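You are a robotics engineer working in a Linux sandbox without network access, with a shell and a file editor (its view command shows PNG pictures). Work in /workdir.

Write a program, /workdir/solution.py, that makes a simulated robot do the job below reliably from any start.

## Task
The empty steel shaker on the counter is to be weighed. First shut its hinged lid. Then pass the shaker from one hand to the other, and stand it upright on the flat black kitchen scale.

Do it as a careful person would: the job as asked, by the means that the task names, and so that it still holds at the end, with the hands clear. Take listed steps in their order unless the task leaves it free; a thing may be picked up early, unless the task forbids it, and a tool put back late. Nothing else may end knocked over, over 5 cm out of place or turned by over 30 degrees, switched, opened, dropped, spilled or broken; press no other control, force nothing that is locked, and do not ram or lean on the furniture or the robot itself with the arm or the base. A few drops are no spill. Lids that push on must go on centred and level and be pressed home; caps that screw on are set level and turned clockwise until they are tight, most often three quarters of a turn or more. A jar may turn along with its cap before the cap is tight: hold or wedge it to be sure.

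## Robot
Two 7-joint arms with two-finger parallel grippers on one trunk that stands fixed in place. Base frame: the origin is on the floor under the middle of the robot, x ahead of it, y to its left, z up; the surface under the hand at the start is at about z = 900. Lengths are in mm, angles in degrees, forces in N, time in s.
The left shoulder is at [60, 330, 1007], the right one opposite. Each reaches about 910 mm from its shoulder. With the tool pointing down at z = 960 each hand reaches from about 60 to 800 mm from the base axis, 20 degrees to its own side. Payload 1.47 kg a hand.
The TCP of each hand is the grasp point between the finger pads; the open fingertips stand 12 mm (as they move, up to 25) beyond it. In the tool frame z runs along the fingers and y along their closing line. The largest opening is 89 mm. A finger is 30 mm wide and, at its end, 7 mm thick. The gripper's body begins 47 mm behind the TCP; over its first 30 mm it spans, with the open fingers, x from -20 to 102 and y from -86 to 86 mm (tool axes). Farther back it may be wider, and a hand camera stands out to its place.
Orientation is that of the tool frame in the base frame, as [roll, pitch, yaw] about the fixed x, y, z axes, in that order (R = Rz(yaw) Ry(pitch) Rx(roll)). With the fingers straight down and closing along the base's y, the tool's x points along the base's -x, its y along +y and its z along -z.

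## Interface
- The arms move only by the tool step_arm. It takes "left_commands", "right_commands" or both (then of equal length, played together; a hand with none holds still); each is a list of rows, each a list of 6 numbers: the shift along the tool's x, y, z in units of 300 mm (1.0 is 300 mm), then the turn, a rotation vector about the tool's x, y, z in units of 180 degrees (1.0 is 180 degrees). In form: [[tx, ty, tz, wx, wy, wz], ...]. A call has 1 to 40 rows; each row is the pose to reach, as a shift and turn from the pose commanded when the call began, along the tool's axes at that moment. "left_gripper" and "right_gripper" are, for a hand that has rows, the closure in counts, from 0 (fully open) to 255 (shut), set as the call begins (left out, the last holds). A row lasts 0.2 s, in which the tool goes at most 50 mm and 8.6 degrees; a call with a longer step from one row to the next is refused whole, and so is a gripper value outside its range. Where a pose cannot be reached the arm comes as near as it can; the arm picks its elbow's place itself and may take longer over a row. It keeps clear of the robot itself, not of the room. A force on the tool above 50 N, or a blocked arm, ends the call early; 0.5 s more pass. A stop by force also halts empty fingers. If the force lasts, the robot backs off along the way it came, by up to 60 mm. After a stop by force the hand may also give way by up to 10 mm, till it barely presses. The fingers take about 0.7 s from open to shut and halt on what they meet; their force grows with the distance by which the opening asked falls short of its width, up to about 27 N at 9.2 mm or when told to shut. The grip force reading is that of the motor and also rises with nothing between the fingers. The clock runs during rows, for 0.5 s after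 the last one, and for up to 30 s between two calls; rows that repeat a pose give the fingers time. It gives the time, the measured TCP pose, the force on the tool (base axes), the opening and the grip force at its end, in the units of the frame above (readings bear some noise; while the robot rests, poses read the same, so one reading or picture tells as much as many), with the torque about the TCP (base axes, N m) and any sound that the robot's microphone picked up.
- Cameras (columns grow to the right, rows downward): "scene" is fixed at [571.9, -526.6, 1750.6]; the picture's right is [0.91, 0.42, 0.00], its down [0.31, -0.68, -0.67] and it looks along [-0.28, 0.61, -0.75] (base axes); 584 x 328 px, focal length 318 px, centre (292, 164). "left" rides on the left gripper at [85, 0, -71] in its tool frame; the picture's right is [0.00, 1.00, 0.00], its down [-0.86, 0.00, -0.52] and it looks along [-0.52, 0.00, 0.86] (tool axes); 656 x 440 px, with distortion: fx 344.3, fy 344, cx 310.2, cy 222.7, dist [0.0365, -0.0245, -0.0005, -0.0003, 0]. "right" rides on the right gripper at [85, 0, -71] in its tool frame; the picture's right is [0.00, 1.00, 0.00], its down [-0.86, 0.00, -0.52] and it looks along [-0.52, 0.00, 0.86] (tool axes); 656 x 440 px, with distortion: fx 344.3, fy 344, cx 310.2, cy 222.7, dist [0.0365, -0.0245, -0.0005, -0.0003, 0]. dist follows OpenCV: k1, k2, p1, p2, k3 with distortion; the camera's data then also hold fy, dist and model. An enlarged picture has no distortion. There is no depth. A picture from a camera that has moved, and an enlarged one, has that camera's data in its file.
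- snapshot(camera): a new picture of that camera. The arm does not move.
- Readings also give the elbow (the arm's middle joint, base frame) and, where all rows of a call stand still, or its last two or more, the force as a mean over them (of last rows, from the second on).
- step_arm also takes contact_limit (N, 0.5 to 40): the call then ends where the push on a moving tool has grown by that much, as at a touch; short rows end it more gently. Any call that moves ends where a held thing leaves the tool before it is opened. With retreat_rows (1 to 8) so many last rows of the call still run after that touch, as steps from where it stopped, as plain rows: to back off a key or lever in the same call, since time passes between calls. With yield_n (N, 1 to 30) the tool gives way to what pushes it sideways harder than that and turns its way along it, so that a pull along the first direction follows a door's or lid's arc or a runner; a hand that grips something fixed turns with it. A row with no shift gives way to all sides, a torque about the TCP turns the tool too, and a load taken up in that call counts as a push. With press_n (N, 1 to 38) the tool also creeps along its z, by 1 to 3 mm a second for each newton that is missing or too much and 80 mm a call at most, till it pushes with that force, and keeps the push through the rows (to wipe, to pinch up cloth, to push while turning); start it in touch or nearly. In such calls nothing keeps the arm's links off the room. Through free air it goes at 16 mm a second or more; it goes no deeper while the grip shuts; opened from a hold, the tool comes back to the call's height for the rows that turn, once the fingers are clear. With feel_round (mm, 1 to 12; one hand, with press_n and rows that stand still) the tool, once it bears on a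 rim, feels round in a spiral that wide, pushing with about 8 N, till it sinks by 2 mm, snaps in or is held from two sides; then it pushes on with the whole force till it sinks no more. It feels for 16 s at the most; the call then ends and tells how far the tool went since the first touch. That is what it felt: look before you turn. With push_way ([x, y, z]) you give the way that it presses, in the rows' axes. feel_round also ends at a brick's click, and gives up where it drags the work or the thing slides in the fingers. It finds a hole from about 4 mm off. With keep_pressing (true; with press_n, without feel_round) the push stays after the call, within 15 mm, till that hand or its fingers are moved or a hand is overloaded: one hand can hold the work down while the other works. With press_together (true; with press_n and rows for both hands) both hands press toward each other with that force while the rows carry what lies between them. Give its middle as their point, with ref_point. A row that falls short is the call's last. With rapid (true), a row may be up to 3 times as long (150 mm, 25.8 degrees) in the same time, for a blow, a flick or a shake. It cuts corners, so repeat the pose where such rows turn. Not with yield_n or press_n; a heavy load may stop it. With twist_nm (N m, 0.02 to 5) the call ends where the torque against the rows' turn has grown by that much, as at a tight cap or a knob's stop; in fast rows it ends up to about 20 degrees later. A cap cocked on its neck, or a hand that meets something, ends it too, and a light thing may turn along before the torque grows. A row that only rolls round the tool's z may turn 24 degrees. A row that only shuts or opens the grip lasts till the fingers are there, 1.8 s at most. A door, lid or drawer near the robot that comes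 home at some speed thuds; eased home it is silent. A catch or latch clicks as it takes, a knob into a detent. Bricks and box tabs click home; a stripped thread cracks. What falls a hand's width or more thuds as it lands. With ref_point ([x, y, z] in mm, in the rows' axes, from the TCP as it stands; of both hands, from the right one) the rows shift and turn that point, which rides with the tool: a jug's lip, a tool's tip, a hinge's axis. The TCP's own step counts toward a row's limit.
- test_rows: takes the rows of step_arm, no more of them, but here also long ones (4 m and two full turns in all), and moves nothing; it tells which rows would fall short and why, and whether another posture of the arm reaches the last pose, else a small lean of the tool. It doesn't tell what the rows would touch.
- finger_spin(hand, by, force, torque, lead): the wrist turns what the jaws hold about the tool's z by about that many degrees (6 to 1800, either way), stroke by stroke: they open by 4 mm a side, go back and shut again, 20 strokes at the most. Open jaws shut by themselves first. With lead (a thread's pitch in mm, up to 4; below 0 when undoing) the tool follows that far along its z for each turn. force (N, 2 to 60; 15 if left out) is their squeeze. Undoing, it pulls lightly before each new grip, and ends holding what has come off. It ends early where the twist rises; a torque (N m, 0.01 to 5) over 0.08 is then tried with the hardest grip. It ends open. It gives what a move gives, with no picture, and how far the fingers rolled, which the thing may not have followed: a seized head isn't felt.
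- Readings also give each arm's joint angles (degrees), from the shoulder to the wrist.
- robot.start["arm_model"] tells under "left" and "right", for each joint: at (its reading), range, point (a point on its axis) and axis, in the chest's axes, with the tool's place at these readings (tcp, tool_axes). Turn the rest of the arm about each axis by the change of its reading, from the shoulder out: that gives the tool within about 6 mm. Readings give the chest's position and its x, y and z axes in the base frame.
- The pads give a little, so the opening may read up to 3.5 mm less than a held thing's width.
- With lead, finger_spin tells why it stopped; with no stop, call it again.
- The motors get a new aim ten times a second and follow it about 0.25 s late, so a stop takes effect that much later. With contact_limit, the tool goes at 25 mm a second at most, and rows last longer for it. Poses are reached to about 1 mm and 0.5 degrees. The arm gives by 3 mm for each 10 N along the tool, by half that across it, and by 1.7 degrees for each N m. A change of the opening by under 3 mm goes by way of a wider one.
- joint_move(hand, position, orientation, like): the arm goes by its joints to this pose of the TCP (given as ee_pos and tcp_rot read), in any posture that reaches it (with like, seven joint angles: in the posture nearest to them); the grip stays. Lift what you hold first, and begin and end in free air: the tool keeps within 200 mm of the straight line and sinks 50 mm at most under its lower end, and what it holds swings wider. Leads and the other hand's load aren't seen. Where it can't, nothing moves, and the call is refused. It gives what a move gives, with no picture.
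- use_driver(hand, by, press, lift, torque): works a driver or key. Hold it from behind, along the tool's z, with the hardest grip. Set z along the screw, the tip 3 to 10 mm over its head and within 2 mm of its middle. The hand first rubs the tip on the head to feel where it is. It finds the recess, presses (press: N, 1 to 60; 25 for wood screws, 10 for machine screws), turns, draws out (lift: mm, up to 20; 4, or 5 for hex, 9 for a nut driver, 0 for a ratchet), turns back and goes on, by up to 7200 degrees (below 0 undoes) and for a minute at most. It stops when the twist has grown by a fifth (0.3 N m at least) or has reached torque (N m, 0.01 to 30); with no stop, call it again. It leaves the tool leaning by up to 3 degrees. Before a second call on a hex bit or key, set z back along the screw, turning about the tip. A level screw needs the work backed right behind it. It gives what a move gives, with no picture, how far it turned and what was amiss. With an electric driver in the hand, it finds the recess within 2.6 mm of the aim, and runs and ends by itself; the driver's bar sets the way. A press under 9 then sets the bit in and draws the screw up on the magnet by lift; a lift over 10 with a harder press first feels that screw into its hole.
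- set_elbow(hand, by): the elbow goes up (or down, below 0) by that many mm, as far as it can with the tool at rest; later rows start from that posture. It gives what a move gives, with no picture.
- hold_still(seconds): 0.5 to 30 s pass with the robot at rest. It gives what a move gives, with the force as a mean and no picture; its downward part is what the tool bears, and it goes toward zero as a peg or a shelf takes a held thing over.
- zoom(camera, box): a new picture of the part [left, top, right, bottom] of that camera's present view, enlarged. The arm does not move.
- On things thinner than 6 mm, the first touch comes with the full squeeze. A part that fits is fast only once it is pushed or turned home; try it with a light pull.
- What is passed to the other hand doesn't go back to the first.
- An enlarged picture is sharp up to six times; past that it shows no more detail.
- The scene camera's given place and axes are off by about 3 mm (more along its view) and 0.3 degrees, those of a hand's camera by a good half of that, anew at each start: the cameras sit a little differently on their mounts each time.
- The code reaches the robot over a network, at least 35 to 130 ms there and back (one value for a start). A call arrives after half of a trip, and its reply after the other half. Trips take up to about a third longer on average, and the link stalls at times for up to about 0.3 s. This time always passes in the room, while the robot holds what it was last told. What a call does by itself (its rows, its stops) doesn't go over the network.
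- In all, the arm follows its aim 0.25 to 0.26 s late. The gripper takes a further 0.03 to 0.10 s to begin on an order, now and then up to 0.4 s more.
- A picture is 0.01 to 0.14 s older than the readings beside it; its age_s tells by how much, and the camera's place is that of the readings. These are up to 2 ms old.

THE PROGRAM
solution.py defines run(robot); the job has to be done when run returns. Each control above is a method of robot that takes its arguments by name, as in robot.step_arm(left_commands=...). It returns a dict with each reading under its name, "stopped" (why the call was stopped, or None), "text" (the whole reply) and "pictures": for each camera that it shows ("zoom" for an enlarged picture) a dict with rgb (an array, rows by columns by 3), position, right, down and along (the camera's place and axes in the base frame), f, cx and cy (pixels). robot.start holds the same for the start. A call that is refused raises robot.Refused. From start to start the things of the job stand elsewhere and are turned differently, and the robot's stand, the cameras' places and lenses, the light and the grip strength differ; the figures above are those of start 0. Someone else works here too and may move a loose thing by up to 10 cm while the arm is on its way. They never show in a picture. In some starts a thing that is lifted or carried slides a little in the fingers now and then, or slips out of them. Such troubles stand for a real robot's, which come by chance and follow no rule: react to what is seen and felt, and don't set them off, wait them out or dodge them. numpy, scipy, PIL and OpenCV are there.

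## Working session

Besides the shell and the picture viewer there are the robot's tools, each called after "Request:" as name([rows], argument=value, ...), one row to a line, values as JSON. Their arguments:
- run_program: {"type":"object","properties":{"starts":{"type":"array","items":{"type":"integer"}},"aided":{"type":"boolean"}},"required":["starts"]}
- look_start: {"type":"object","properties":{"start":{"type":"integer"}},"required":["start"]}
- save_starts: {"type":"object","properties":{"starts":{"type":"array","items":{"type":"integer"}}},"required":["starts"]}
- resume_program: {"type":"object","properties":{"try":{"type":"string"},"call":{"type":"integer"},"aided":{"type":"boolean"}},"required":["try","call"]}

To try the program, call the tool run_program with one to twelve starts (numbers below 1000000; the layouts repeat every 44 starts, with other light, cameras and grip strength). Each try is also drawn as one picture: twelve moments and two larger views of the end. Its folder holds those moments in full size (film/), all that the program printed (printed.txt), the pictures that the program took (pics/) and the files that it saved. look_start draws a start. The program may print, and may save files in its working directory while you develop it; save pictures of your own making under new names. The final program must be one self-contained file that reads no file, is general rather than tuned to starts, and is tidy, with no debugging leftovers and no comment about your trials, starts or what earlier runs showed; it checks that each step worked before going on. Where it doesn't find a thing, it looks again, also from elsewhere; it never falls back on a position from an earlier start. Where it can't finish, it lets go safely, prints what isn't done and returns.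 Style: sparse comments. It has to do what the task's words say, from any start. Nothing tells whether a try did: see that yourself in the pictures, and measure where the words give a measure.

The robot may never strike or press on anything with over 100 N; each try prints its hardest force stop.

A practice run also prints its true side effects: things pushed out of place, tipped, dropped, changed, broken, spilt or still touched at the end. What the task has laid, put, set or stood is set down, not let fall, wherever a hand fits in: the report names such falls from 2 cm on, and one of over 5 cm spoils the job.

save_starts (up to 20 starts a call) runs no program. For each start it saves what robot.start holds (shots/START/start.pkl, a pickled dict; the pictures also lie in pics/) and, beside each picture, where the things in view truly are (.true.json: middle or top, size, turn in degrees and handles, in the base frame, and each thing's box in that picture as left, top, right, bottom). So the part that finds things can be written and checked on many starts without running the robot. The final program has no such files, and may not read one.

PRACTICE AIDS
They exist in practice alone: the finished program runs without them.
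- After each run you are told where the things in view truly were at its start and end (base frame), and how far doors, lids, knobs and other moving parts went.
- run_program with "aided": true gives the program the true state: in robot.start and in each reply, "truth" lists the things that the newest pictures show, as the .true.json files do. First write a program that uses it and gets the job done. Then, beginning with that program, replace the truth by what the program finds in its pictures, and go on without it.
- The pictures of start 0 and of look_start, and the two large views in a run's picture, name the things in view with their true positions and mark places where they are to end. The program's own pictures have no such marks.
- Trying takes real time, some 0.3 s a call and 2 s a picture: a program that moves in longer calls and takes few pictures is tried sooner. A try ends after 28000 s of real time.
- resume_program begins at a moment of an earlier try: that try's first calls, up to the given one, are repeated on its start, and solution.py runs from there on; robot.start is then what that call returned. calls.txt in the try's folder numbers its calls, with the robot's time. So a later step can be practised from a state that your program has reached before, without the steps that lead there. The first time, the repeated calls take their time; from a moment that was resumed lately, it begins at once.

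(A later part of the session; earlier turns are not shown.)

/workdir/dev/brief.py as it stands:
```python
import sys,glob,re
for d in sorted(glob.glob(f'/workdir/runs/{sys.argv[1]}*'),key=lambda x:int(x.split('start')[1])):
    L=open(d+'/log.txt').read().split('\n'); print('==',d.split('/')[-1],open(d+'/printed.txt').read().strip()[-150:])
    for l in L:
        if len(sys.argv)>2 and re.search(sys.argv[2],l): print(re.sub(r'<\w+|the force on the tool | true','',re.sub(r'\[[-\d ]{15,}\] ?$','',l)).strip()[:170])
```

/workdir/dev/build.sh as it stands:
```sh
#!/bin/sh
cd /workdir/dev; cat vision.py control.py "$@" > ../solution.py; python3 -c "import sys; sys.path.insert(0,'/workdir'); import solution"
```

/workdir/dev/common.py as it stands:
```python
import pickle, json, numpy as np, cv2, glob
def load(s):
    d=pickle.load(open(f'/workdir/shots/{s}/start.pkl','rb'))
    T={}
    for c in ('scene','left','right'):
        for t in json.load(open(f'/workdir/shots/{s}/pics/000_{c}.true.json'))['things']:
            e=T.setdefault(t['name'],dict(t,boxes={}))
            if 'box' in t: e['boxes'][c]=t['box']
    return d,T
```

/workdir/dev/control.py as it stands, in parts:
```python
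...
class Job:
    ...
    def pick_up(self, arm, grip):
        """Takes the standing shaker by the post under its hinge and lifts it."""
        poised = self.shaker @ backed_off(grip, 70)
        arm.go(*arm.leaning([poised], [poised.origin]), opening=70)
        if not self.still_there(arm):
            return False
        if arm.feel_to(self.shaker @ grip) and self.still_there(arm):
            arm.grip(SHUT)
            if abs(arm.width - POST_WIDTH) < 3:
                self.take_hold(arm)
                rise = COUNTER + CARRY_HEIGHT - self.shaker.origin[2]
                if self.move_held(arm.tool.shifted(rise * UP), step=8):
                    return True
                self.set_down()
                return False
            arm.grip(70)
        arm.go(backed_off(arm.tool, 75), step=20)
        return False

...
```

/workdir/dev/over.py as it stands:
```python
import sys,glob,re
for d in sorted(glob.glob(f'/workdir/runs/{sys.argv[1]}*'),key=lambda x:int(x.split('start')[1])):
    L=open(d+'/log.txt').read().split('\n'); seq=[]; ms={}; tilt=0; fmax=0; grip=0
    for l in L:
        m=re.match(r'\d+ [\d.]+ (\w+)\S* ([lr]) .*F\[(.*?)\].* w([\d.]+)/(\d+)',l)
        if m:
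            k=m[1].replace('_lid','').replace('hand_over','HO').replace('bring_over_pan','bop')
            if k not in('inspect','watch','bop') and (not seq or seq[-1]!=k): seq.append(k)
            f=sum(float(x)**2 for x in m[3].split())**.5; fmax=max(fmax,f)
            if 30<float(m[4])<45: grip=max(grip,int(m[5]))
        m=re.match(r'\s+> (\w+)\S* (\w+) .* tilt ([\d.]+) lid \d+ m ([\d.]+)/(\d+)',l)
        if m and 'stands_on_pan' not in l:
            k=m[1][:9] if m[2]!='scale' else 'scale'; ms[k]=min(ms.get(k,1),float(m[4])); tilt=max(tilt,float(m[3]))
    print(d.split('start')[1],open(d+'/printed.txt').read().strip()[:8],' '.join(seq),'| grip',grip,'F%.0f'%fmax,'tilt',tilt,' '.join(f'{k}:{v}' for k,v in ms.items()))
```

```bash
cd /workdir/dev; python3 - <<'EOF'
import vt,os,re
from multiprocessing import Pool
S=sorted(int(x) for x in os.listdir('/workdir/shots') if x.isdigit() and int(x)>100)
with Pool(2) as p:
    R=p.map(vt.one,S)
for r in R: print(re.sub(r' t .*| lid 100|\s(?=\s)','',r))
EOF
```

```text
4400 [-0.4 -0.9] -0.4.0 m 0.81 779 | [-0.2 2.2] 0.2 m 0.87 469
4401 [-0.5 -1.5] -0.7.0 m 0.79 692 | [ 2.8 -5.4] -0.1 m 0.80 318
4402 [-0.4 -2.5] 0.3.0 m 0.78 1072 | [ 1.7 -1.3] 0.2 m 0.82 492
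4403 [ 4.2 -1.6] 0.0.0 m 0.81 949 | [ 2.9 -2.1] -0.1 m 0.81 478
4404 [1.4 0.2] 0.4.0 m 0.81 1114 | [-0. -0.2] 0.4 m 0.75 464
4405 [ 1.2 -0.5] -0.5.0 m 0.84 786 | [1.1 2.8] 0.4 m 0.88 341
4406 [ 0.6 -2.5] 0.6.0 m 0.80 963 | [-0.5 0.6] 0.0 m 0.81 383
4407 [-1.3 -0.6] 0.4.0 m 0.80 1102 | [0.9 3.4] 0.5 m 0.78 337
4408 [ 2.4 -1.8] -1.1.0 m 0.80 697 | [1.2 3.3] 0.0 m 0.76 426
4409 [ 0.1 -0.4] 0.6.0 m 0.79 1121 | [ 2.5 -0.3] -0.1 m 0.78 463
4410 [4. 0.3] 0.1.0 m 0.80 1064 | [-1.4 1.8] 0.1 m 0.88 444
4411 [-0.5 0.3] 1.0.0 m 0.79 944 | [4.4 0.2] 0.3 m 0.85 381
4412 [0.4 2.1] 1.0.0 m 0.83 1087 | [-0.1 1.4] 0.2 m 0.77 422
4413 [-1.7 -4.7] -0.4.0 m 0.81 1131 | [ 3.5 -1.6] -0.1 m 0.83 438
4414 [-1.1 -2.9] 0.7.0 m 0.82 1061 | [1.1 1.3] -0.1 m 0.82 438
4415 [-1.2 -1.4] 0.0.0 m 0.76 998 | [ 1.8 -1.2] -0.0 m 0.72 414
4416 [ 0.8 -3.9] 0.3.0 m 0.75 1221 | [2.8 0.5] 0.2 m 0.83 492
4417 [1.3 1.7] 0.3.0 m 0.87 779 | [ 1.3 -2.7] -0.1 m 0.82 481
4418 [ 2.8 -1.4] -0.7.0 m 0.78 1059 | [-1. -1.3] -0.3 m 0.69 464
4419 [-1.7 1. ] 1.1.0 m 0.79 924 | [1.2 0. ] -0.1 m 0.87 476
44020 [4.9 0.2] 0.0.0 m 0.85 895 | [ 4.4 -0.5] 0.1 m 0.82 470
44021 [2.3 1.6] 0.0.0 m 0.85 928 | [-2.9 1.9] 0.5 m 0.81 445
44022 [ 1. -0.2] 0.5.0 m 0.81 1101 | [-0.4 -0.8] 0.0 m 0.86 412
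44023 [ 4. -0.7] -0.1.0 m 0.81 998 | [-1.9 2.4] 0.2 m 0.83 473
44024 [1.1 3.2] 0.1.0 m 0.81 1089 | [2.1 0.7] 0.1 m 0.72 439
44025 [ 5.3 -2. ] -0.5.0 m 0.86 937 | [-0.3 0.6] 0.1 m 0.84 461
44026 [-1.1 -0.3] -0.3.0 m 0.79 1124 | [-2.6 0.5] -0.2 m 0.85 467
44027 [4.1 0.2] -0.6.0 m 0.80 1006 | [-3.9 -0.2] -0.0 m 0.82 448
44028 [2.4 0.6] 0.5.0 m 0.83 949 | [-3.4 1. ] -0.2 m 0.72 362
44029 [3. 0.8] 0.5.0 m 0.88 695 | [2. 0.1] -0.1 m 0.79 365
44030 [-6.1 -1.6] -0.6.0 m 0.63 658 | [ 2.9 -0.2] 0.2 m 0.64 474
44031 [0.2 0.4] -0.1.0 m 0.77 1128 | [ 1.2 -0. ] 0.1 m 0.67 346
440010 [ 0.2 -1.3] 0.8.0 m 0.77 1146 | [2.1 1.6] -0.1 m 0.71 385
440011 [1.7 1.2] 0.4.0 m 0.83 826 | [1.2 0. ] 0.1 m 0.85 474
440012 [-0.2 0.8] 0.4.0 m 0.83 1089 | [0.2 1.4] 0.3 m 0.68 469
440015 [ 0.3 -0.6] 0.1.0 m 0.81 975 | [ 1.8 -1.9] 0.0 m 0.89 416
440019 [-0.8 2.9] 1.5.0 m 0.76 990 | [ 0.5 -0.4] 0.0 m 0.84 469
440021 [2.4 1. ] -0.3.0 m 0.84 783 | [ 0.2 -0.4] -0.6 m 0.81 356
440025 [ 2.9 -2.2] -0.2.0 m 0.83 1021 | [ 1.2 -0. ] -0.0 m 0.85 383
440030 [1.1 0.2] -0.5.0 m 0.80 677 | [-0.1 0.4] 0.1 m 0.82 385
```

```bash
cd /workdir; python3 - <<'EOF'
import cv2,numpy as np
ims=[cv2.imread(f'shots/44030/pics/000_{c}.png') for c in('scene','left','right')]
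ims=[cv2.resize(i,(int(i.shape[1]*300/i.shape[0]),300),interpolation=cv2.INTER_AREA) for i in ims]
cv2.imwrite('dev/v.jpg',np.hstack(ims))
EOF
```

```text
(no output)
```

View /workdir/dev/v.jpg

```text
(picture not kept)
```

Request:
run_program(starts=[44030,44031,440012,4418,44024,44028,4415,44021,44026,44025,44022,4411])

```text
start 44030: the program ran to its end; ended at 180 s after 113 calls; force stops 0; side effects: none; picture: runs/016_start44030/film.png
truly, at the start (base frame, mm): shaker lid middle [375.0, 479.0, 1088.0], turned to 100.0 degrees (shut 0.0, open 100.0); steel shaker middle [341.0, 483.0, 965.0], turned -7.0 degrees; kitchen scale pan top [458.0, 87.0, 918.0], turned -90.0 degrees; kitchen scale tare button middle [354.0, 32.0, 919.0], slid to -0.0 (shut 0.0, open 2.0); kitchen scale middle [440.0, 87.0, 909.0], turned -90.0 degrees
truly, at the end (base frame, mm): shaker lid middle [457.0, 103.0, 1045.0], turned to -0.0 degrees (shut 0.0, open 100.0); steel shaker middle [458.0, 84.0, 983.0], turned -89.0 degrees; kitchen scale tare button middle [354.0, 32.0, 919.0], slid to -0.0 (shut 0.0, open 2.0); kitchen scale middle [440.0, 87.0, 909.0], turned -90.0 degrees; lane two send button middle [621.0, 452.0, 902.0], slid to -0.0 (shut 0.0, open 2.0); lane four send button middle [611.0, -12.0, 902.0], slid to -0.0 (shut 0.0, open 2.0); lane three send button middle [607.0, 220.0, 902.0], slid to -0.0 (shut 0.0, open 2.0); lane five send button middle [629.0, -244.0, 902.0], slid to -0.0 (shut 0.0, open 2.0)
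truly, parts that move: shaker lid turns from 0 (shut) to 100 (open) degrees: 100 at the start, -0 to 100 on the way, -0 at the end; kitchen scale tare button slides from 0 (shut) to 2 (open) mm: -0 at the start, -0 to -0 on the way, -0 at the end; lane four send button slides from 0 (shut) to 2 (open) mm: -0 at the start, -0 to -0 on the way, -0 at the end; lane two send button slides from 0 (shut) to 2 (open) mm: -0 at the start, -0 to -0 on the way, -0 at the end; lane one send button slides from 0 (shut) to 2 (open) mm: -0 at the start, -0 to -0 on the way, -0 at the end; lane three send button slides from 0 (shut) to 2 (open) mm: -0 at the start, -0 to -0 on the way, -0 at the end; lane five send button slides from 0 (shut) to 2 (open) mm: -0 at the start, -0 to -0 on the way, -0 at the end
Done: the lid is shut, and the shaker has changed hands and stands on the scale.

start 44031: the program ran to its end; ended at 119 s after 60 calls; force stops 0; side effects: none; picture: runs/016_start44031/film.png
truly, at the start (base frame, mm): shaker lid middle [357.0, 4.0, 1088.0], turned to 100.0 degrees (shut 0.0, open 100.0); steel shaker middle [337.0, 31.0, 965.0], turned -53.0 degrees; kitchen scale pan top [458.0, -348.0, 918.0], turned -90.0 degrees; kitchen scale middle [440.0, -348.0, 909.0], turned -90.0 degrees; kitchen scale tare button middle [354.0, -403.0, 919.0], slid to -0.0 (shut 0.0, open 2.0); lane three send button middle [607.0, 170.0, 902.0], slid to -0.0 (shut 0.0, open 2.0)
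truly, at the end (base frame, mm): shaker lid middle [458.0, -329.0, 1045.0], turned to -0.0 degrees (shut 0.0, open 100.0); steel shaker middle [458.0, -349.0, 983.0], turned -90.0 degrees; sponge middle [370.0, -610.0, 916.0]; kitchen scale tare button middle [354.0, -403.0, 919.0], slid to -0.0 (shut 0.0, open 2.0); kitchen scale middle [440.0, -348.0, 909.0], turned -90.0 degrees; lane four send button middle [611.0, -61.0, 902.0], slid to -0.0 (shut 0.0, open 2.0); lane three send button middle [607.0, 170.0, 902.0], slid to -0.0 (shut 0.0, open 2.0); lane six send button middle [663.0, -527.0, 902.0], slid to -0.0 (shut 0.0, open 2.0); coaster middle [400.0, -820.0, 915.0], turned -76.0 degrees; coaster middle [400.0, -820.0, 909.0], turned -83.0 degrees; coaster middle [400.0, -820.0, 903.0], turned -90.0 degrees; lane five send button middle [629.0, -294.0, 902.0], slid to -0.0 (shut 0.0, open 2.0)
truly, parts that move: shaker lid turns from 0 (shut) to 100 (open) degrees: 100 at the start, -0 to 100 on the way, -0 at the end; kitchen scale tare button slides from 0 (shut) to 2 (open) mm: -0 at the start, -0 to -0 on the way, -0 at the end; lane three send button slides from 0 (shut) to 2 (open) mm: -0 at the start, -0 to -0 on the way, -0 at the end; lane six send button slides from 0 (shut) to 2 (open) mm: -0 at the start, -0 to -0 on the way, -0 at the end; lane five send button slides from 0 (shut) to 2 (open) mm: -0 at the start, -0 to -0 on the way, -0 at the end; lane four send button slides from 0 (shut) to 2 (open) mm: -0 at the start, -0 to -0 on the way, -0 at the end
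Done: the lid is shut, and the shaker has changed hands and stands on the scale.

start 440012: the program ran to its end; ended at 156 s after 105 calls; force stops 0; side effects: none; picture: runs/016_start440012/film.png
truly, at the start (base frame, mm): shaker lid middle [414.0, -61.0, 1088.0], turned to 100.0 degrees (shut 0.0, open 100.0); steel shaker middle [395.0, -33.0, 965.0], turned -55.0 degrees; kitchen scale pan top [458.0, -266.0, 918.0], turned -90.0 degrees; kitchen scale tare button middle [354.0, -321.0, 919.0], slid to -0.0 (shut 0.0, open 2.0); kitchen scale middle [440.0, -266.0, 909.0], turned -90.0 degrees
truly, at the end (base frame, mm): shaker lid middle [458.0, -249.0, 1045.0], turned to -0.0 degrees (shut 0.0, open 100.0); steel shaker middle [458.0, -268.0, 983.0], turned -90.0 degrees; kitchen scale tare button middle [354.0, -321.0, 919.0], slid to -0.0 (shut 0.0, open 2.0); sponge middle [370.0, -610.0, 916.0]; kitchen scale middle [440.0, -266.0, 909.0], turned -90.0 degrees; lane three send button middle [607.0, 170.0, 902.0], slid to -0.0 (shut 0.0, open 2.0); lane four send button middle [611.0, -62.0, 902.0], slid to -0.0 (shut 0.0, open 2.0); lane six send button middle [663.0, -527.0, 902.0], slid to -0.0 (shut 0.0, open 2.0); lane five send button middle [629.0, -294.0, 902.0], slid to -0.0 (shut 0.0, open 2.0); sugar syrup pump middle [665.0, -810.0, 1093.0], slid to -0.0 (shut 0.0, open 18.0)
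truly, parts that move: shaker lid turns from 0 (shut) to 100 (open) degrees: 100 at the start, -0 to 100 on the way, -0 at the end; kitchen scale tare button slides from 0 (shut) to 2 (open) mm: -0 at the start, -0 to -0 on the way, -0 at the end; lane six send button slides from 0 (shut) to 2 (open) mm: -0 at the start, -0 to -0 on the way, -0 at the end; lane five send button slides from 0 (shut) to 2 (open) mm: -0 at the start, -0 to -0 on the way, -0 at the end; sugar syrup pump slides from 0 (shut) to 18 (open) mm: -0 at the start, -0 to -0 on the way, -0 at the end; lane four send button slides from 0 (shut) to 2 (open) mm: -0 at the start, -0 to -0 on the way, -0 at the end; lane three send button slides from 0 (shut) to 2 (open) mm: -0 at the start, -0 to -0 on the way, -0 at the end
Done: the lid is shut, and the shaker has changed hands and stands on the scale.

start 4418: the program ran to its end; ended at 142 s after 89 calls; force stops 0; side effects: none; picture: runs/016_start4418/film.png
truly, at the start (base frame, mm): shaker lid middle [503.0, 319.0, 1088.0], turned to 100.0 degrees (shut 0.0, open 100.0); steel shaker middle [506.0, 285.0, 965.0], turned 94.0 degrees; kitchen scale pan top [508.0, -57.0, 918.0], turned -90.0 degrees; kitchen scale tare button middle [404.0, -112.0, 919.0], slid to -0.0 (shut 0.0, open 2.0); kitchen scale middle [490.0, -57.0, 909.0], turned -90.0 degrees
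truly, at the end (base frame, mm): shaker lid middle [506.0, -36.0, 1045.0], turned to -0.0 degrees (shut 0.0, open 100.0); steel shaker middle [506.0, -56.0, 983.0], turned -90.0 degrees; kitchen scale pan top [508.0, -57.0, 918.0], turned -90.0 degrees; kitchen scale tare button middle [404.0, -112.0, 919.0], slid to -0.0 (shut 0.0, open 2.0); kitchen scale middle [490.0, -57.0, 909.0], turned -90.0 degrees; lane three send button middle [657.0, 120.0, 902.0], slid to -0.0 (shut 0.0, open 2.0); lane two send button middle [671.0, 352.0, 902.0], slid to -0.0 (shut 0.0, open 2.0); lane five send button middle [679.0, -344.0, 902.0], slid to -0.0 (shut 0.0, open 2.0); lane four send button middle [661.0, -112.0, 902.0], slid to -0.0 (shut 0.0, open 2.0)
truly, parts that move: shaker lid turns from 0 (shut) to 100 (open) degrees: 100 at the start, -0 to 100 on the way, -0 at the end; kitchen scale tare button slides from 0 (shut) to 2 (open) mm: -0 at the start, -0 to -0 on the way, -0 at the end; lane five send button slides from 0 (shut) to 2 (open) mm: -0 at the start, -0 to -0 on the way, -0 at the end; lane four send button slides from 0 (shut) to 2 (open) mm: -0 at the start, -0 to -0 on the way, -0 at the end; lane two send button slides from 0 (shut) to 2 (open) mm: -0 at the start, -0 to -0 on the way, -0 at the end; lane three send button slides from 0 (shut) to 2 (open) mm: -0 at the start, -0 to -0 on the way, -0 at the end; lane one send button slides from 0 (shut) to 2 (open) mm: -0 at the start, -0 to -0 on the way, -0 at the end
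Done: the lid is shut, and the shaker has changed hands and stands on the scale.

start 44024: the program ran to its end; ended at 110 s after 62 calls; force stops 1, the hardest at 50 N; side effects: none; picture: runs/016_start44024/film.png
truly, at the start (base frame, mm): shaker lid middle [526.0, 22.0, 1088.0], turned to 100.0 degrees (shut 0.0, open 100.0); steel shaker middle [512.0, 53.0, 965.0], turned -65.0 degrees; kitchen scale pan top [558.0, -209.0, 918.0], turned -90.0 degrees; kitchen scale tare button middle [454.0, -264.0, 919.0], slid to -0.0 (shut 0.0, open 2.0); kitchen scale middle [540.0, -209.0, 909.0], turned -90.0 degrees
truly, at the end (base frame, mm): shaker lid middle [559.0, -187.0, 1045.0], turned to -0.0 degrees (shut 0.0, open 100.0); steel shaker middle [559.0, -206.0, 983.0], turned -90.0 degrees; kitchen scale tare button middle [454.0, -264.0, 919.0], slid to -0.0 (shut 0.0, open 2.0); sponge middle [470.0, -560.0, 916.0]; kitchen scale middle [540.0, -209.0, 909.0], turned -90.0 degrees; lane three send button middle [707.0, 220.0, 902.0], slid to -0.0 (shut 0.0, open 2.0); lane four send button middle [711.0, -11.0, 902.0], slid to -0.0 (shut 0.0, open 2.0); lane six send button middle [763.0, -477.0, 902.0], slid to -0.0 (shut 0.0, open 2.0); lane five send button middle [729.0, -244.0, 902.0], slid to -0.0 (shut 0.0, open 2.0); sugar syrup pump middle [765.0, -760.0, 1093.0], slid to -0.0 (shut 0.0, open 18.0)
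truly, parts that move: shaker lid turns from 0 (shut) to 100 (open) degrees: 100 at the start, -0 to 100 on the way, -0 at the end; kitchen scale tare button slides from 0 (shut) to 2 (open) mm: -0 at the start, -0 to -0 on the way, -0 at the end; lane six send button slides from 0 (shut) to 2 (open) mm: -0 at the start, -0 to -0 on the way, -0 at the end; lane five send button slides from 0 (shut) to 2 (open) mm: -0 at the start, -0 to -0 on the way, -0 at the end; lane four send button slides from 0 (shut) to 2 (open) mm: -0 at the start, -0 to -0 on the way, -0 at the end; lane three send button slides from 0 (shut) to 2 (open) mm: -0 at the start, -0 to -0 on the way, -0 at the end; lane two send button slides from 0 (shut) to 2 (open) mm: -0 at the start, -0 to -0 on the way, -0 at the end; sugar syrup pump slides from 0 (shut) to 18 (open) mm: -0 at the start, -0 to -0 on the way, -0 at the end
Done: the lid is shut, and the shaker has changed hands and stands on the scale.

start 44028: the program ran to its end; ended at 113 s after 61 calls; force stops 0; side effects: none; picture: runs/016_start44028/film.png
truly, at the start (base frame, mm): shaker lid middle [522.0, 233.0, 1088.0], turned to 100.0 degrees (shut 0.0, open 100.0); steel shaker middle [499.0, 208.0, 965.0], turned 46.0 degrees; kitchen scale pan top [458.0, -239.0, 918.0], turned -90.0 degrees; kitchen scale middle [440.0, -239.0, 909.0], turned -90.0 degrees; kitchen scale tare button middle [354.0, -294.0, 919.0], slid to -0.0 (shut 0.0, open 2.0); lane three send button middle [607.0, 170.0, 902.0], slid to -0.0 (shut 0.0, open 2.0)
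truly, at the end (base frame, mm): shaker lid middle [458.0, -218.0, 1045.0], turned to -0.0 degrees (shut 0.0, open 100.0); steel shaker middle [458.0, -237.0, 983.0], turned -90.0 degrees; kitchen scale tare button middle [354.0, -294.0, 919.0], slid to -0.0 (shut 0.0, open 2.0); sponge middle [370.0, -610.0, 916.0]; kitchen scale middle [440.0, -239.0, 909.0], turned -90.0 degrees; lane three send button middle [607.0, 170.0, 902.0], slid to -0.0 (shut 0.0, open 2.0); lane four send button middle [611.0, -62.0, 902.0], slid to -0.0 (shut 0.0, open 2.0); lane five send button middle [629.0, -294.0, 902.0], slid to -0.0 (shut 0.0, open 2.0); lane six send button middle [663.0, -527.0, 902.0], slid to -0.0 (shut 0.0, open 2.0)
truly, parts that move: shaker lid turns from 0 (shut) to 100 (open) degrees: 100 at the start, -0 to 100 on the way, -0 at the end; kitchen scale tare button slides from 0 (shut) to 2 (open) mm: -0 at the start, -0 to -0 on the way, -0 at the end; lane three send button slides from 0 (shut) to 2 (open) mm: -0 at the start, -0 to -0 on the way, -0 at the end; lane five send button slides from 0 (shut) to 2 (open) mm: -0 at the start, -0 to -0 on the way, -0 at the end; lane six send button slides from 0 (shut) to 2 (open) mm: -0 at the start, -0 to -0 on the way, -0 at the end; lane two send button slides from 0 (shut) to 2 (open) mm: -0 at the start, -0 to -0 on the way, -0 at the end; lane four send button slides from 0 (shut) to 2 (open) mm: -0 at the start, -0 to -0 on the way, -0 at the end; lane one send button slides from 0 (shut) to 2 (open) mm: -0 at the start, -0 to -0 on the way, -0 at the end
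Done: the lid is shut, and the shaker has changed hands and stands on the scale.

start 4415: the program ran to its end; ended at 133 s after 78 calls; force stops 0; side effects: none; picture: runs/016_start4415/film.png
truly, at the start (base frame, mm): shaker lid middle [512.0, 270.0, 1088.0], turned to 100.0 degrees (shut 0.0, open 100.0); steel shaker middle [545.0, 279.0, 965.0], turned -165.0 degrees; kitchen scale pan top [603.0, -150.0, 918.0], turned -90.0 degrees; kitchen scale tare button middle [499.0, -205.0, 919.0], slid to -0.0 (shut 0.0, open 2.0); kitchen scale middle [585.0, -150.0, 909.0], turned -90.0 degrees
truly, at the end (base frame, mm): shaker lid middle [604.0, -128.0, 1045.0], turned to -0.0 degrees (shut 0.0, open 100.0); steel shaker middle [604.0, -148.0, 983.0], turned -90.0 degrees; kitchen scale tare button middle [499.0, -205.0, 919.0], slid to -0.0 (shut 0.0, open 2.0); lane three send button middle [707.0, 170.0, 902.0], slid to -0.0 (shut 0.0, open 2.0); kitchen scale middle [585.0, -150.0, 909.0], turned -90.0 degrees; lane five send button middle [729.0, -294.0, 902.0], slid to -0.0 (shut 0.0, open 2.0); sponge middle [470.0, -610.0, 916.0]; lane four send button middle [711.0, -62.0, 902.0], slid to -0.0 (shut 0.0, open 2.0); lane six send button middle [763.0, -527.0, 902.0], slid to -0.0 (shut 0.0, open 2.0); lane two send button middle [721.0, 402.0, 902.0], slid to -0.0 (shut 0.0, open 2.0)
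truly, parts that move: shaker lid turns from 0 (shut) to 100 (open) degrees: 100 at the start, -0 to 100 on the way, -0 at the end; kitchen scale tare button slides from 0 (shut) to 2 (open) mm: -0 at the start, -0 to -0 on the way, -0 at the end; lane five send button slides from 0 (shut) to 2 (open) mm: -0 at the start, -0 to -0 on the way, -0 at the end; lane six send button slides from 0 (shut) to 2 (open) mm: -0 at the start, -0 to -0 on the way, -0 at the end; lane four send button slides from 0 (shut) to 2 (open) mm: -0 at the start, -0 to -0 on the way, -0 at the end; lane three send button slides from 0 (shut) to 2 (open) mm: -0 at the start, -0 to -0 on the way, -0 at the end; lane two send button slides from 0 (shut) to 2 (open) mm: -0 at the start, -0 to -0 on the way, -0 at the end
Done: the lid is shut, and the shaker has changed hands and stands on the scale.

start 44021: the program ran to its end; ended at 116 s after 63 calls; force stops 0; side effects: none; picture: runs/016_start44021/film.png
truly, at the start (base frame, mm): shaker lid middle [623.0, 108.0, 1088.0], turned to 100.0 degrees (shut 0.0, open 100.0); steel shaker middle [590.0, 116.0, 965.0], turned -14.0 degrees; kitchen scale pan top [558.0, -261.0, 918.0], turned -90.0 degrees
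truly, at the end (base frame, mm): shaker lid middle [558.0, -237.0, 1045.0], turned to -0.0 degrees (shut 0.0, open 100.0); steel shaker middle [558.0, -257.0, 983.0], turned -90.0 degrees; kitchen scale tare button middle [454.0, -316.0, 919.0], slid to -0.0 (shut 0.0, open 2.0); sponge middle [470.0, -610.0, 916.0]; kitchen scale middle [540.0, -261.0, 909.0], turned -90.0 degrees; lane three send button middle [707.0, 170.0, 902.0], slid to -0.0 (shut 0.0, open 2.0); lane six send button middle [763.0, -527.0, 902.0], slid to -0.0 (shut 0.0, open 2.0); lane four send button middle [711.0, -62.0, 902.0], slid to -0.0 (shut 0.0, open 2.0); lane five send button middle [729.0, -294.0, 902.0], slid to -0.0 (shut 0.0, open 2.0); sugar syrup pump middle [765.0, -810.0, 1093.0], slid to -0.0 (shut 0.0, open 18.0)
truly, parts that move: shaker lid turns from 0 (shut) to 100 (open) degrees: 100 at the start, -0 to 100 on the way, -0 at the end; kitchen scale tare button slides from 0 (shut) to 2 (open) mm: -0 at the start, -0 to -0 on the way, -0 at the end; lane six send button slides from 0 (shut) to 2 (open) mm: -0 at the start, -0 to -0 on the way, -0 at the end; lane five send button slides from 0 (shut) to 2 (open) mm: -0 at the start, -0 to -0 on the way, -0 at the end; lane three send button slides from 0 (shut) to 2 (open) mm: -0 at the start, -0 to -0 on the way, -0 at the end; lane four send button slides from 0 (shut) to 2 (open) mm: -0 at the start, -0 to -0 on the way, -0 at the end; lane two send button slides from 0 (shut) to 2 (open) mm: -0 at the start, -0 to -0 on the way, -0 at the end; sugar syrup pump slides from 0 (shut) to 18 (open) mm: -0 at the start, -0 to -0 on the way, -0 at the end
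Done: the lid is shut, and the shaker has changed hands and stands on the scale.

start 44026: the program ran to its end; ended at 110 s after 62 calls; force stops 0; side effects: none; picture: runs/016_start44026/film.png
truly, at the start (base frame, mm): shaker lid middle [501.0, 11.0, 1088.0], turned to 100.0 degrees (shut 0.0, open 100.0); steel shaker middle [511.0, 44.0, 965.0], turned -107.0 degrees; kitchen scale pan top [551.0, -150.0, 918.0], turned -90.0 degrees; kitchen scale tare button middle [447.0, -205.0, 919.0], slid to -0.0 (shut 0.0, open 2.0); kitchen scale middle [533.0, -150.0, 909.0], turned -90.0 degrees
truly, at the end (base frame, mm): shaker lid middle [551.0, -128.0, 1045.0], turned to -0.0 degrees (shut 0.0, open 100.0); steel shaker middle [551.0, -147.0, 983.0], turned -90.0 degrees; kitchen scale tare button middle [447.0, -205.0, 919.0], slid to -0.0 (shut 0.0, open 2.0); lane three send button middle [657.0, 170.0, 902.0], slid to -0.0 (shut 0.0, open 2.0); lane five send button middle [679.0, -294.0, 902.0], slid to -0.0 (shut 0.0, open 2.0); kitchen scale middle [533.0, -150.0, 909.0], turned -90.0 degrees; lane four send button middle [661.0, -61.0, 902.0], slid to -0.0 (shut 0.0, open 2.0); lane six send button middle [713.0, -527.0, 902.0], slid to -0.0 (shut 0.0, open 2.0); sponge middle [420.0, -610.0, 916.0]; lane two send button middle [671.0, 402.0, 902.0], slid to -0.0 (shut 0.0, open 2.0)
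truly, parts that move: shaker lid turns from 0 (shut) to 100 (open) degrees: 100 at the start, -0 to 100 on the way, -0 at the end; kitchen scale tare button slides from 0 (shut) to 2 (open) mm: -0 at the start, -0 to -0 on the way, -0 at the end; lane five send button slides from 0 (shut) to 2 (open) mm: -0 at the start, -0 to -0 on the way, -0 at the end; lane six send button slides from 0 (shut) to 2 (open) mm: -0 at the start, -0 to -0 on the way, -0 at the end; lane four send button slides from 0 (shut) to 2 (open) mm: -0 at the start, -0 to -0 on the way, -0 at the end; lane three send button slides from 0 (shut) to 2 (open) mm: -0 at the start, -0 to -0 on the way, -0 at the end; lane two send button slides from 0 (shut) to 2 (open) mm: -0 at the start, -0 to -0 on the way, -0 at the end
Done: the lid is shut, and the shaker has changed hands and stands on the scale.

start 44025: the program ran to its end; ended at 121 s after 64 calls; force stops 0; side effects: none; picture: runs/016_start44025/film.png
truly, at the start (base frame, mm): shaker lid middle [561.0, 418.0, 1088.0], turned to 100.0 degrees (shut 0.0, open 100.0); steel shaker middle [549.0, 386.0, 965.0], turned 69.0 degrees; kitchen scale pan top [508.0, -49.0, 918.0], turned -90.0 degrees; kitchen scale tare button middle [404.0, -104.0, 919.0], slid to -0.0 (shut 0.0, open 2.0); kitchen scale middle [490.0, -49.0, 909.0], turned -90.0 degrees
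truly, at the end (base frame, mm): shaker lid middle [509.0, -28.0, 1045.0], turned to -0.0 degrees (shut 0.0, open 100.0); steel shaker middle [509.0, -48.0, 983.0], turned -89.0 degrees; kitchen scale tare button middle [404.0, -104.0, 919.0], slid to -0.0 (shut 0.0, open 2.0); lane three send button middle [657.0, 220.0, 902.0], slid to -0.0 (shut 0.0, open 2.0); kitchen scale middle [490.0, -49.0, 909.0], turned -90.0 degrees; lane five send button middle [679.0, -244.0, 902.0], slid to -0.0 (shut 0.0, open 2.0); lane two send button middle [671.0, 452.0, 902.0], slid to -0.0 (shut 0.0, open 2.0); lane four send button middle [661.0, -12.0, 902.0], slid to -0.0 (shut 0.0, open 2.0); sponge middle [420.0, -560.0, 916.0]
truly, parts that move: shaker lid turns from 0 (shut) to 100 (open) degrees: 100 at the start, -0 to 100 on the way, -0 at the end; kitchen scale tare button slides from 0 (shut) to 2 (open) mm: -0 at the start, -0 to -0 on the way, -0 at the end; lane five send button slides from 0 (shut) to 2 (open) mm: -0 at the start, -0 to -0 on the way, -0 at the end; lane four send button slides from 0 (shut) to 2 (open) mm: -0 at the start, -0 to -0 on the way, -0 at the end; lane two send button slides from 0 (shut) to 2 (open) mm: -0 at the start, -0 to -0 on the way, -0 at the end; lane three send button slides from 0 (shut) to 2 (open) mm: -0 at the start, -0 to -0 on the way, -0 at the end; lane one send button slides from 0 (shut) to 2 (open) mm: -0 at the start, -0 to -0 on the way, -0 at the end; lane six send button slides from 0 (shut) to 2 (open) mm: -0 at the start, -0 to -0 on the way, -0 at the end
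Done: the lid is shut, and the shaker has changed hands and stands on the scale.

start 44022: the program ran to its end; ended at 115 s after 61 calls; force stops 0; side effects: none; picture: runs/016_start44022/film.png
truly, at the start (base frame, mm): shaker lid middle [442.0, 52.0, 1088.0], turned to 100.0 degrees (shut 0.0, open 100.0); steel shaker middle [471.0, 34.0, 965.0], turned 147.0 degrees; kitchen scale pan top [508.0, -313.0, 918.0], turned -90.0 degrees; kitchen scale tare button middle [404.0, -368.0, 919.0], slid to -0.0 (shut 0.0, open 2.0); kitchen scale middle [490.0, -313.0, 909.0], turned -90.0 degrees
truly, at the end (base frame, mm): shaker lid middle [509.0, -292.0, 1045.0], turned to -0.0 degrees (shut 0.0, open 100.0); steel shaker middle [508.0, -312.0, 983.0], turned -90.0 degrees; sponge middle [420.0, -610.0, 916.0]; kitchen scale tare button middle [404.0, -368.0, 919.0], slid to -0.0 (shut 0.0, open 2.0); kitchen scale middle [490.0, -313.0, 909.0], turned -90.0 degrees; lane three send button middle [657.0, 170.0, 902.0], slid to -0.0 (shut 0.0, open 2.0); lane four send button middle [661.0, -61.0, 902.0], slid to -0.0 (shut 0.0, open 2.0); lane six send button middle [713.0, -527.0, 902.0], slid to -0.0 (shut 0.0, open 2.0); lane five send button middle [679.0, -294.0, 902.0], slid to -0.0 (shut 0.0, open 2.0); coaster middle [450.0, -820.0, 915.0], turned -76.0 degrees; coaster middle [450.0, -820.0, 909.0], turned -83.0 degrees; coaster middle [450.0, -820.0, 903.0], turned -90.0 degrees
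truly, parts that move: shaker lid turns from 0 (shut) to 100 (open) degrees: 100 at the start, -0 to 100 on the way, -0 at the end; kitchen scale tare button slides from 0 (shut) to 2 (open) mm: -0 at the start, -0 to -0 on the way, -0 at the end; lane six send button slides from 0 (shut) to 2 (open) mm: -0 at the start, -0 to -0 on the way, -0 at the end; lane five send button slides from 0 (shut) to 2 (open) mm: -0 at the start, -0 to -0 on the way, -0 at the end; lane four send button slides from 0 (shut) to 2 (open) mm: -0 at the start, -0 to -0 on the way, -0 at the end; lane three send button slides from 0 (shut) to 2 (open) mm: -0 at the start, -0 to -0 on the way, -0 at the end; lane two send button slides from 0 (shut) to 2 (open) mm: -0 at the start, -0 to -0 on the way, -0 at the end
Done: the lid is shut, and the shaker has changed hands and stands on the scale.

start 4411: the program ran to its end; ended at 114 s after 62 calls; force stops 0; side effects: none; picture: runs/016_start4411/film.png
truly, at the start (base frame, mm): shaker lid middle [535.0, 484.0, 1088.0], turned to 100.0 degrees (shut 0.0, open 100.0); steel shaker middle [516.0, 512.0, 965.0], turned -56.0 degrees; kitchen scale pan top [458.0, 18.0, 918.0], turned -90.0 degrees; kitchen scale tare button middle [354.0, -37.0, 919.0], slid to -0.0 (shut 0.0, open 2.0); kitchen scale middle [440.0, 18.0, 909.0], turned -90.0 degrees; plastic cup middle [400.0, 710.0, 944.0], turned -90.0 degrees; plastic cup middle [510.0, 710.0, 944.0], turned 10.0 degrees
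truly, at the end (base frame, mm): shaker lid middle [459.0, 39.0, 1045.0], turned to -0.0 degrees (shut 0.0, open 100.0); steel shaker middle [459.0, 20.0, 983.0], turned -90.0 degrees; kitchen scale tare button middle [354.0, -37.0, 919.0], slid to -0.0 (shut 0.0, open 2.0); kitchen scale middle [440.0, 18.0, 909.0], turned -90.0 degrees; lane two send button middle [621.0, 402.0, 902.0], slid to -0.0 (shut 0.0, open 2.0); lane four send button middle [611.0, -62.0, 902.0], slid to -0.0 (shut 0.0, open 2.0); lane three send button middle [607.0, 170.0, 902.0], slid to -0.0 (shut 0.0, open 2.0); lane five send button middle [629.0, -294.0, 902.0], slid to -0.0 (shut 0.0, open 2.0)
truly, parts that move: shaker lid turns from 0 (shut) to 100 (open) degrees: 100 at the start, -0 to 100 on the way, -0 at the end; kitchen scale tare button slides from 0 (shut) to 2 (open) mm: -0 at the start, -0 to -0 on the way, -0 at the end; lane four send button slides from 0 (shut) to 2 (open) mm: -0 at the start, -0 to -0 on the way, -0 at the end; lane five send button slides from 0 (shut) to 2 (open) mm: -0 at the start, -0 to -0 on the way, -0 at the end; lane one send button slides from 0 (shut) to 2 (open) mm: -0 at the start, -0 to -0 on the way, -0 at the end; lane two send button slides from 0 (shut) to 2 (open) mm: -0 at the start, -0 to -0 on the way, -0 at the end; lane three send button slides from 0 (shut) to 2 (open) mm: -0 at the start, -0 to -0 on the way, -0 at the end
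Done: the lid is shut, and the shaker has changed hands and stands on the scale.
```

```bash
cd /workdir; python3 dev/over.py 014 | sed 's/HO reach_round HO/HO/'
```

```text
(no output)
```

```bash
cd /workdir; python3 dev/over.py 016 | sed 's/HO reach_round HO/HO/; s/Done: th tip press//; s/pick_up/pk/g; s/set_down/sd/g'; python3 dev/brief.py 016_start44030 '>|STOP' | sed -n '/check_hold/,$p' | grep -v '918.0\] .*m 0.[0-4]' | sed 's/ lid 0//; s/\[[-0-9 ]\{18,\}\]//; s/_shaker//g' | cut -c1-84
```

```text
4411  pk carry HO carry sd | grip 28 F10 tilt 1.5 survey:0.79 scale:0.89 find_shak:0.85 still_the:0.95 check_hol:0.8
4415  pk carry sd pk carry HO carry sd | grip 28 F11 tilt 1.6 survey:0.77 scale:0.71 find_shak:0.82 still_the:0.91 check_hol:0.78
4418  pk carry HO carry sd pk carry sd | grip 28 F11 tilt 3.3 survey:0.77 scale:0.65 find_shak:0.77 still_the:0.84 check_hol:0.82
44021  pk carry HO carry sd | grip 29 F10 tilt 3.2 survey:0.85 scale:0.83 find_shak:0.85 still_the:0.95 check_hol:0.77
44022  pk carry HO carry sd | grip 28 F11 tilt 0.9 survey:0.81 scale:0.86 find_shak:0.84 still_the:0.97 check_hol:0.8
44024  pk carry HO carry sd | grip 23 F10 tilt 8.0 survey:0.81 scale:0.72 find_shak:0.88 still_the:0.89 check_hol:0.82
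44025  pk carry HO carry sd | grip 28 F11 tilt 2.9 survey:0.87 scale:0.85 find_shak:0.89 still_the:0.93 check_hol:0.76
44026  pk carry HO carry sd | grip 28 F10 tilt 4.7 survey:0.8 scale:0.85 find_shak:0.77 still_the:0.93 check_hol:0.82
44028  pk carry HO carry sd | grip 28 F10 tilt 1.1 survey:0.83 scale:0.73 find_shak:0.88 still_the:0.94 check_hol:0.82
44030  pk carry sd pk carry HO sd pk sd pk carry sd | grip 26 F11 tilt 6.2 survey:0.64 scale:0.63 find_shak:0.84 still_the:0.79 check_hol:0.82
44031  pk carry HO carry sd | grip 28 F11 tilt 0.9 survey:0.78 scale:0.68 find_shak:0.9 still_the:0.88 check_hol:0.82
440012  pk carry sd pk carry HO carry sd pk carry sd | grip 28 F11 tilt 0.9 survey:0.84 scale:0.72 find_shak:0.86 still_the:0.81 check_hol:0.83
> check_hold track 2 [366.4 440.1 936.4] yaw -26.2 tilt 4.8 m 0.84/264
33 67.7 set_down l [399 424 1016] [154 -0 0] F[0 0 -8] T0.06 w32.0/26  STOP  changed
> find search 1 [367.1 440.7 900.0] yaw -26.3 tilt 0.0 m 0.91/232
> still_there refine 1 [368.5 440.0 900.0] yaw -25.8 tilt 0.0 m 0.94/102
> still_there refine 1 [368.4 440.1 900.0] yaw -25.9 tilt 0.0 m 0.94/79
> find_scale scale 1 [458.3 88.4 918.0] yaw -0.1 tilt 0.0 m 0.91/164
> check_hold track 2 [439.5 278.1 939.3] yaw -89.7 tilt 1.5 m 0.86/277
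> check_hold track 2 [439.6 276.8 939.7] yaw -89.5 tilt 2.3 m 0.94/253
> check_hold track 2 [439.6 275.7 939.9] yaw -89.5 tilt 2.7 m 0.97/174
> check_hold track 2 [439.9 277.6 939.5] yaw -89.5 tilt 2.1 m 0.98/129
> check_hold track 2 [440.4 278.5 901.5] yaw -89.9 tilt 0.1 m 0.82/369
63 109.7 set_down r [441 234 989] [-90 41 0] F[1 -0 1] T0.18 w42.0/26  STOP  changed
> find search 2 [441.1 278.2 900.0] yaw -90.9 tilt 0.0 m 0.84/618
> find track 2 [441.2 278.2 902.1] yaw -91.1 tilt 0.3 m 0.85/618
> find_scale scale 2 [458.7 87.6 918.0] yaw 0.2 tilt 0.0 m 0.92/259
> still_there refine 2 [441.4 277.6 900.0] yaw -90.5 tilt 0.0 m 0.85/568
> still_there refine 2 [441.5 277.8 900.0] yaw -90.7 tilt 0.0 m 0.83/470
> check_hold track 2 [441.1 266.3 909.0] yaw -90.9 tilt 6.2 m 0.87/443
82 134.5 set_down r [440 217 1045] [-91 36 -0] F[1 0 -2] T0.14 w32.3/26  STOP  chang
> find search 2 [440.3 264.9 900.0] yaw -91.3 tilt 0.0 m 0.84/619
> find track 2 [440.2 265.8 902.1] yaw -91.3 tilt 0.2 m 0.84/618
> find_scale scale 2 [458.5 87.7 918.0] yaw 0.3 tilt 0.0 m 0.91/263
> still_there refine 2 [440.8 264.8 900.0] yaw -91.0 tilt 0.0 m 0.84/568
> still_there refine 2 [441.0 264.6 900.0] yaw -91.3 tilt 0.0 m 0.79/471
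> check_hold track 2 [441.7 264.4 942.9] yaw -90.9 tilt 0.3 m 0.85/366
> check_hold track 2 [458.1 83.8 937.6] yaw -89.6 tilt 2.2 m 0.90/390
> find_scale scale 1 [459.1 85.1 918.0] yaw 0.1 tilt 0.0 m 0.94/144
106 170.3 set_down r [459 38 1034] [-89 36 0] F[-2 -1 -5] T0.05 w32.0/26  STOP  chan
> find search 2 [458.0 92.9 900.0] yaw -89.0 tilt 0.0 m 0.52/624
> find search 2 [457.8 83.8 918.0] yaw -89.5 tilt 0.0 m 0.86/624
> find track 2 [457.9 82.9 919.4] yaw -89.6 tilt 0.4 m 0.87/624
> find_scale scale 2 [458.7 88.0 918.0] yaw 0.0 tilt 0.0 m 0.92/289
```

```bash
cd /workdir; cat > dev/force_blind.py <<'EOF'

_clear = clear
_n = {}
def clear(s):
    f = _sys._getframe(1); name = f.f_code.co_name; job = f.f_locals.get('self')
    if name not in ('survey', 'find_scale', 'find_shaker'): return _clear(s)
    key = (name, job.latched, job.passed, bool(job.holder))
    _n[key] = _n.get(key, 0) + 1
    limit = 3 if name == 'survey' else 4
    if key == ('find_scale', True, True, True) and job.scale.origin[1] < -300: limit = 99
    return _n[key] > limit and _clear(s)
EOF
dev/build.sh debug.py force_blind.py
```

```text
(no output)
```

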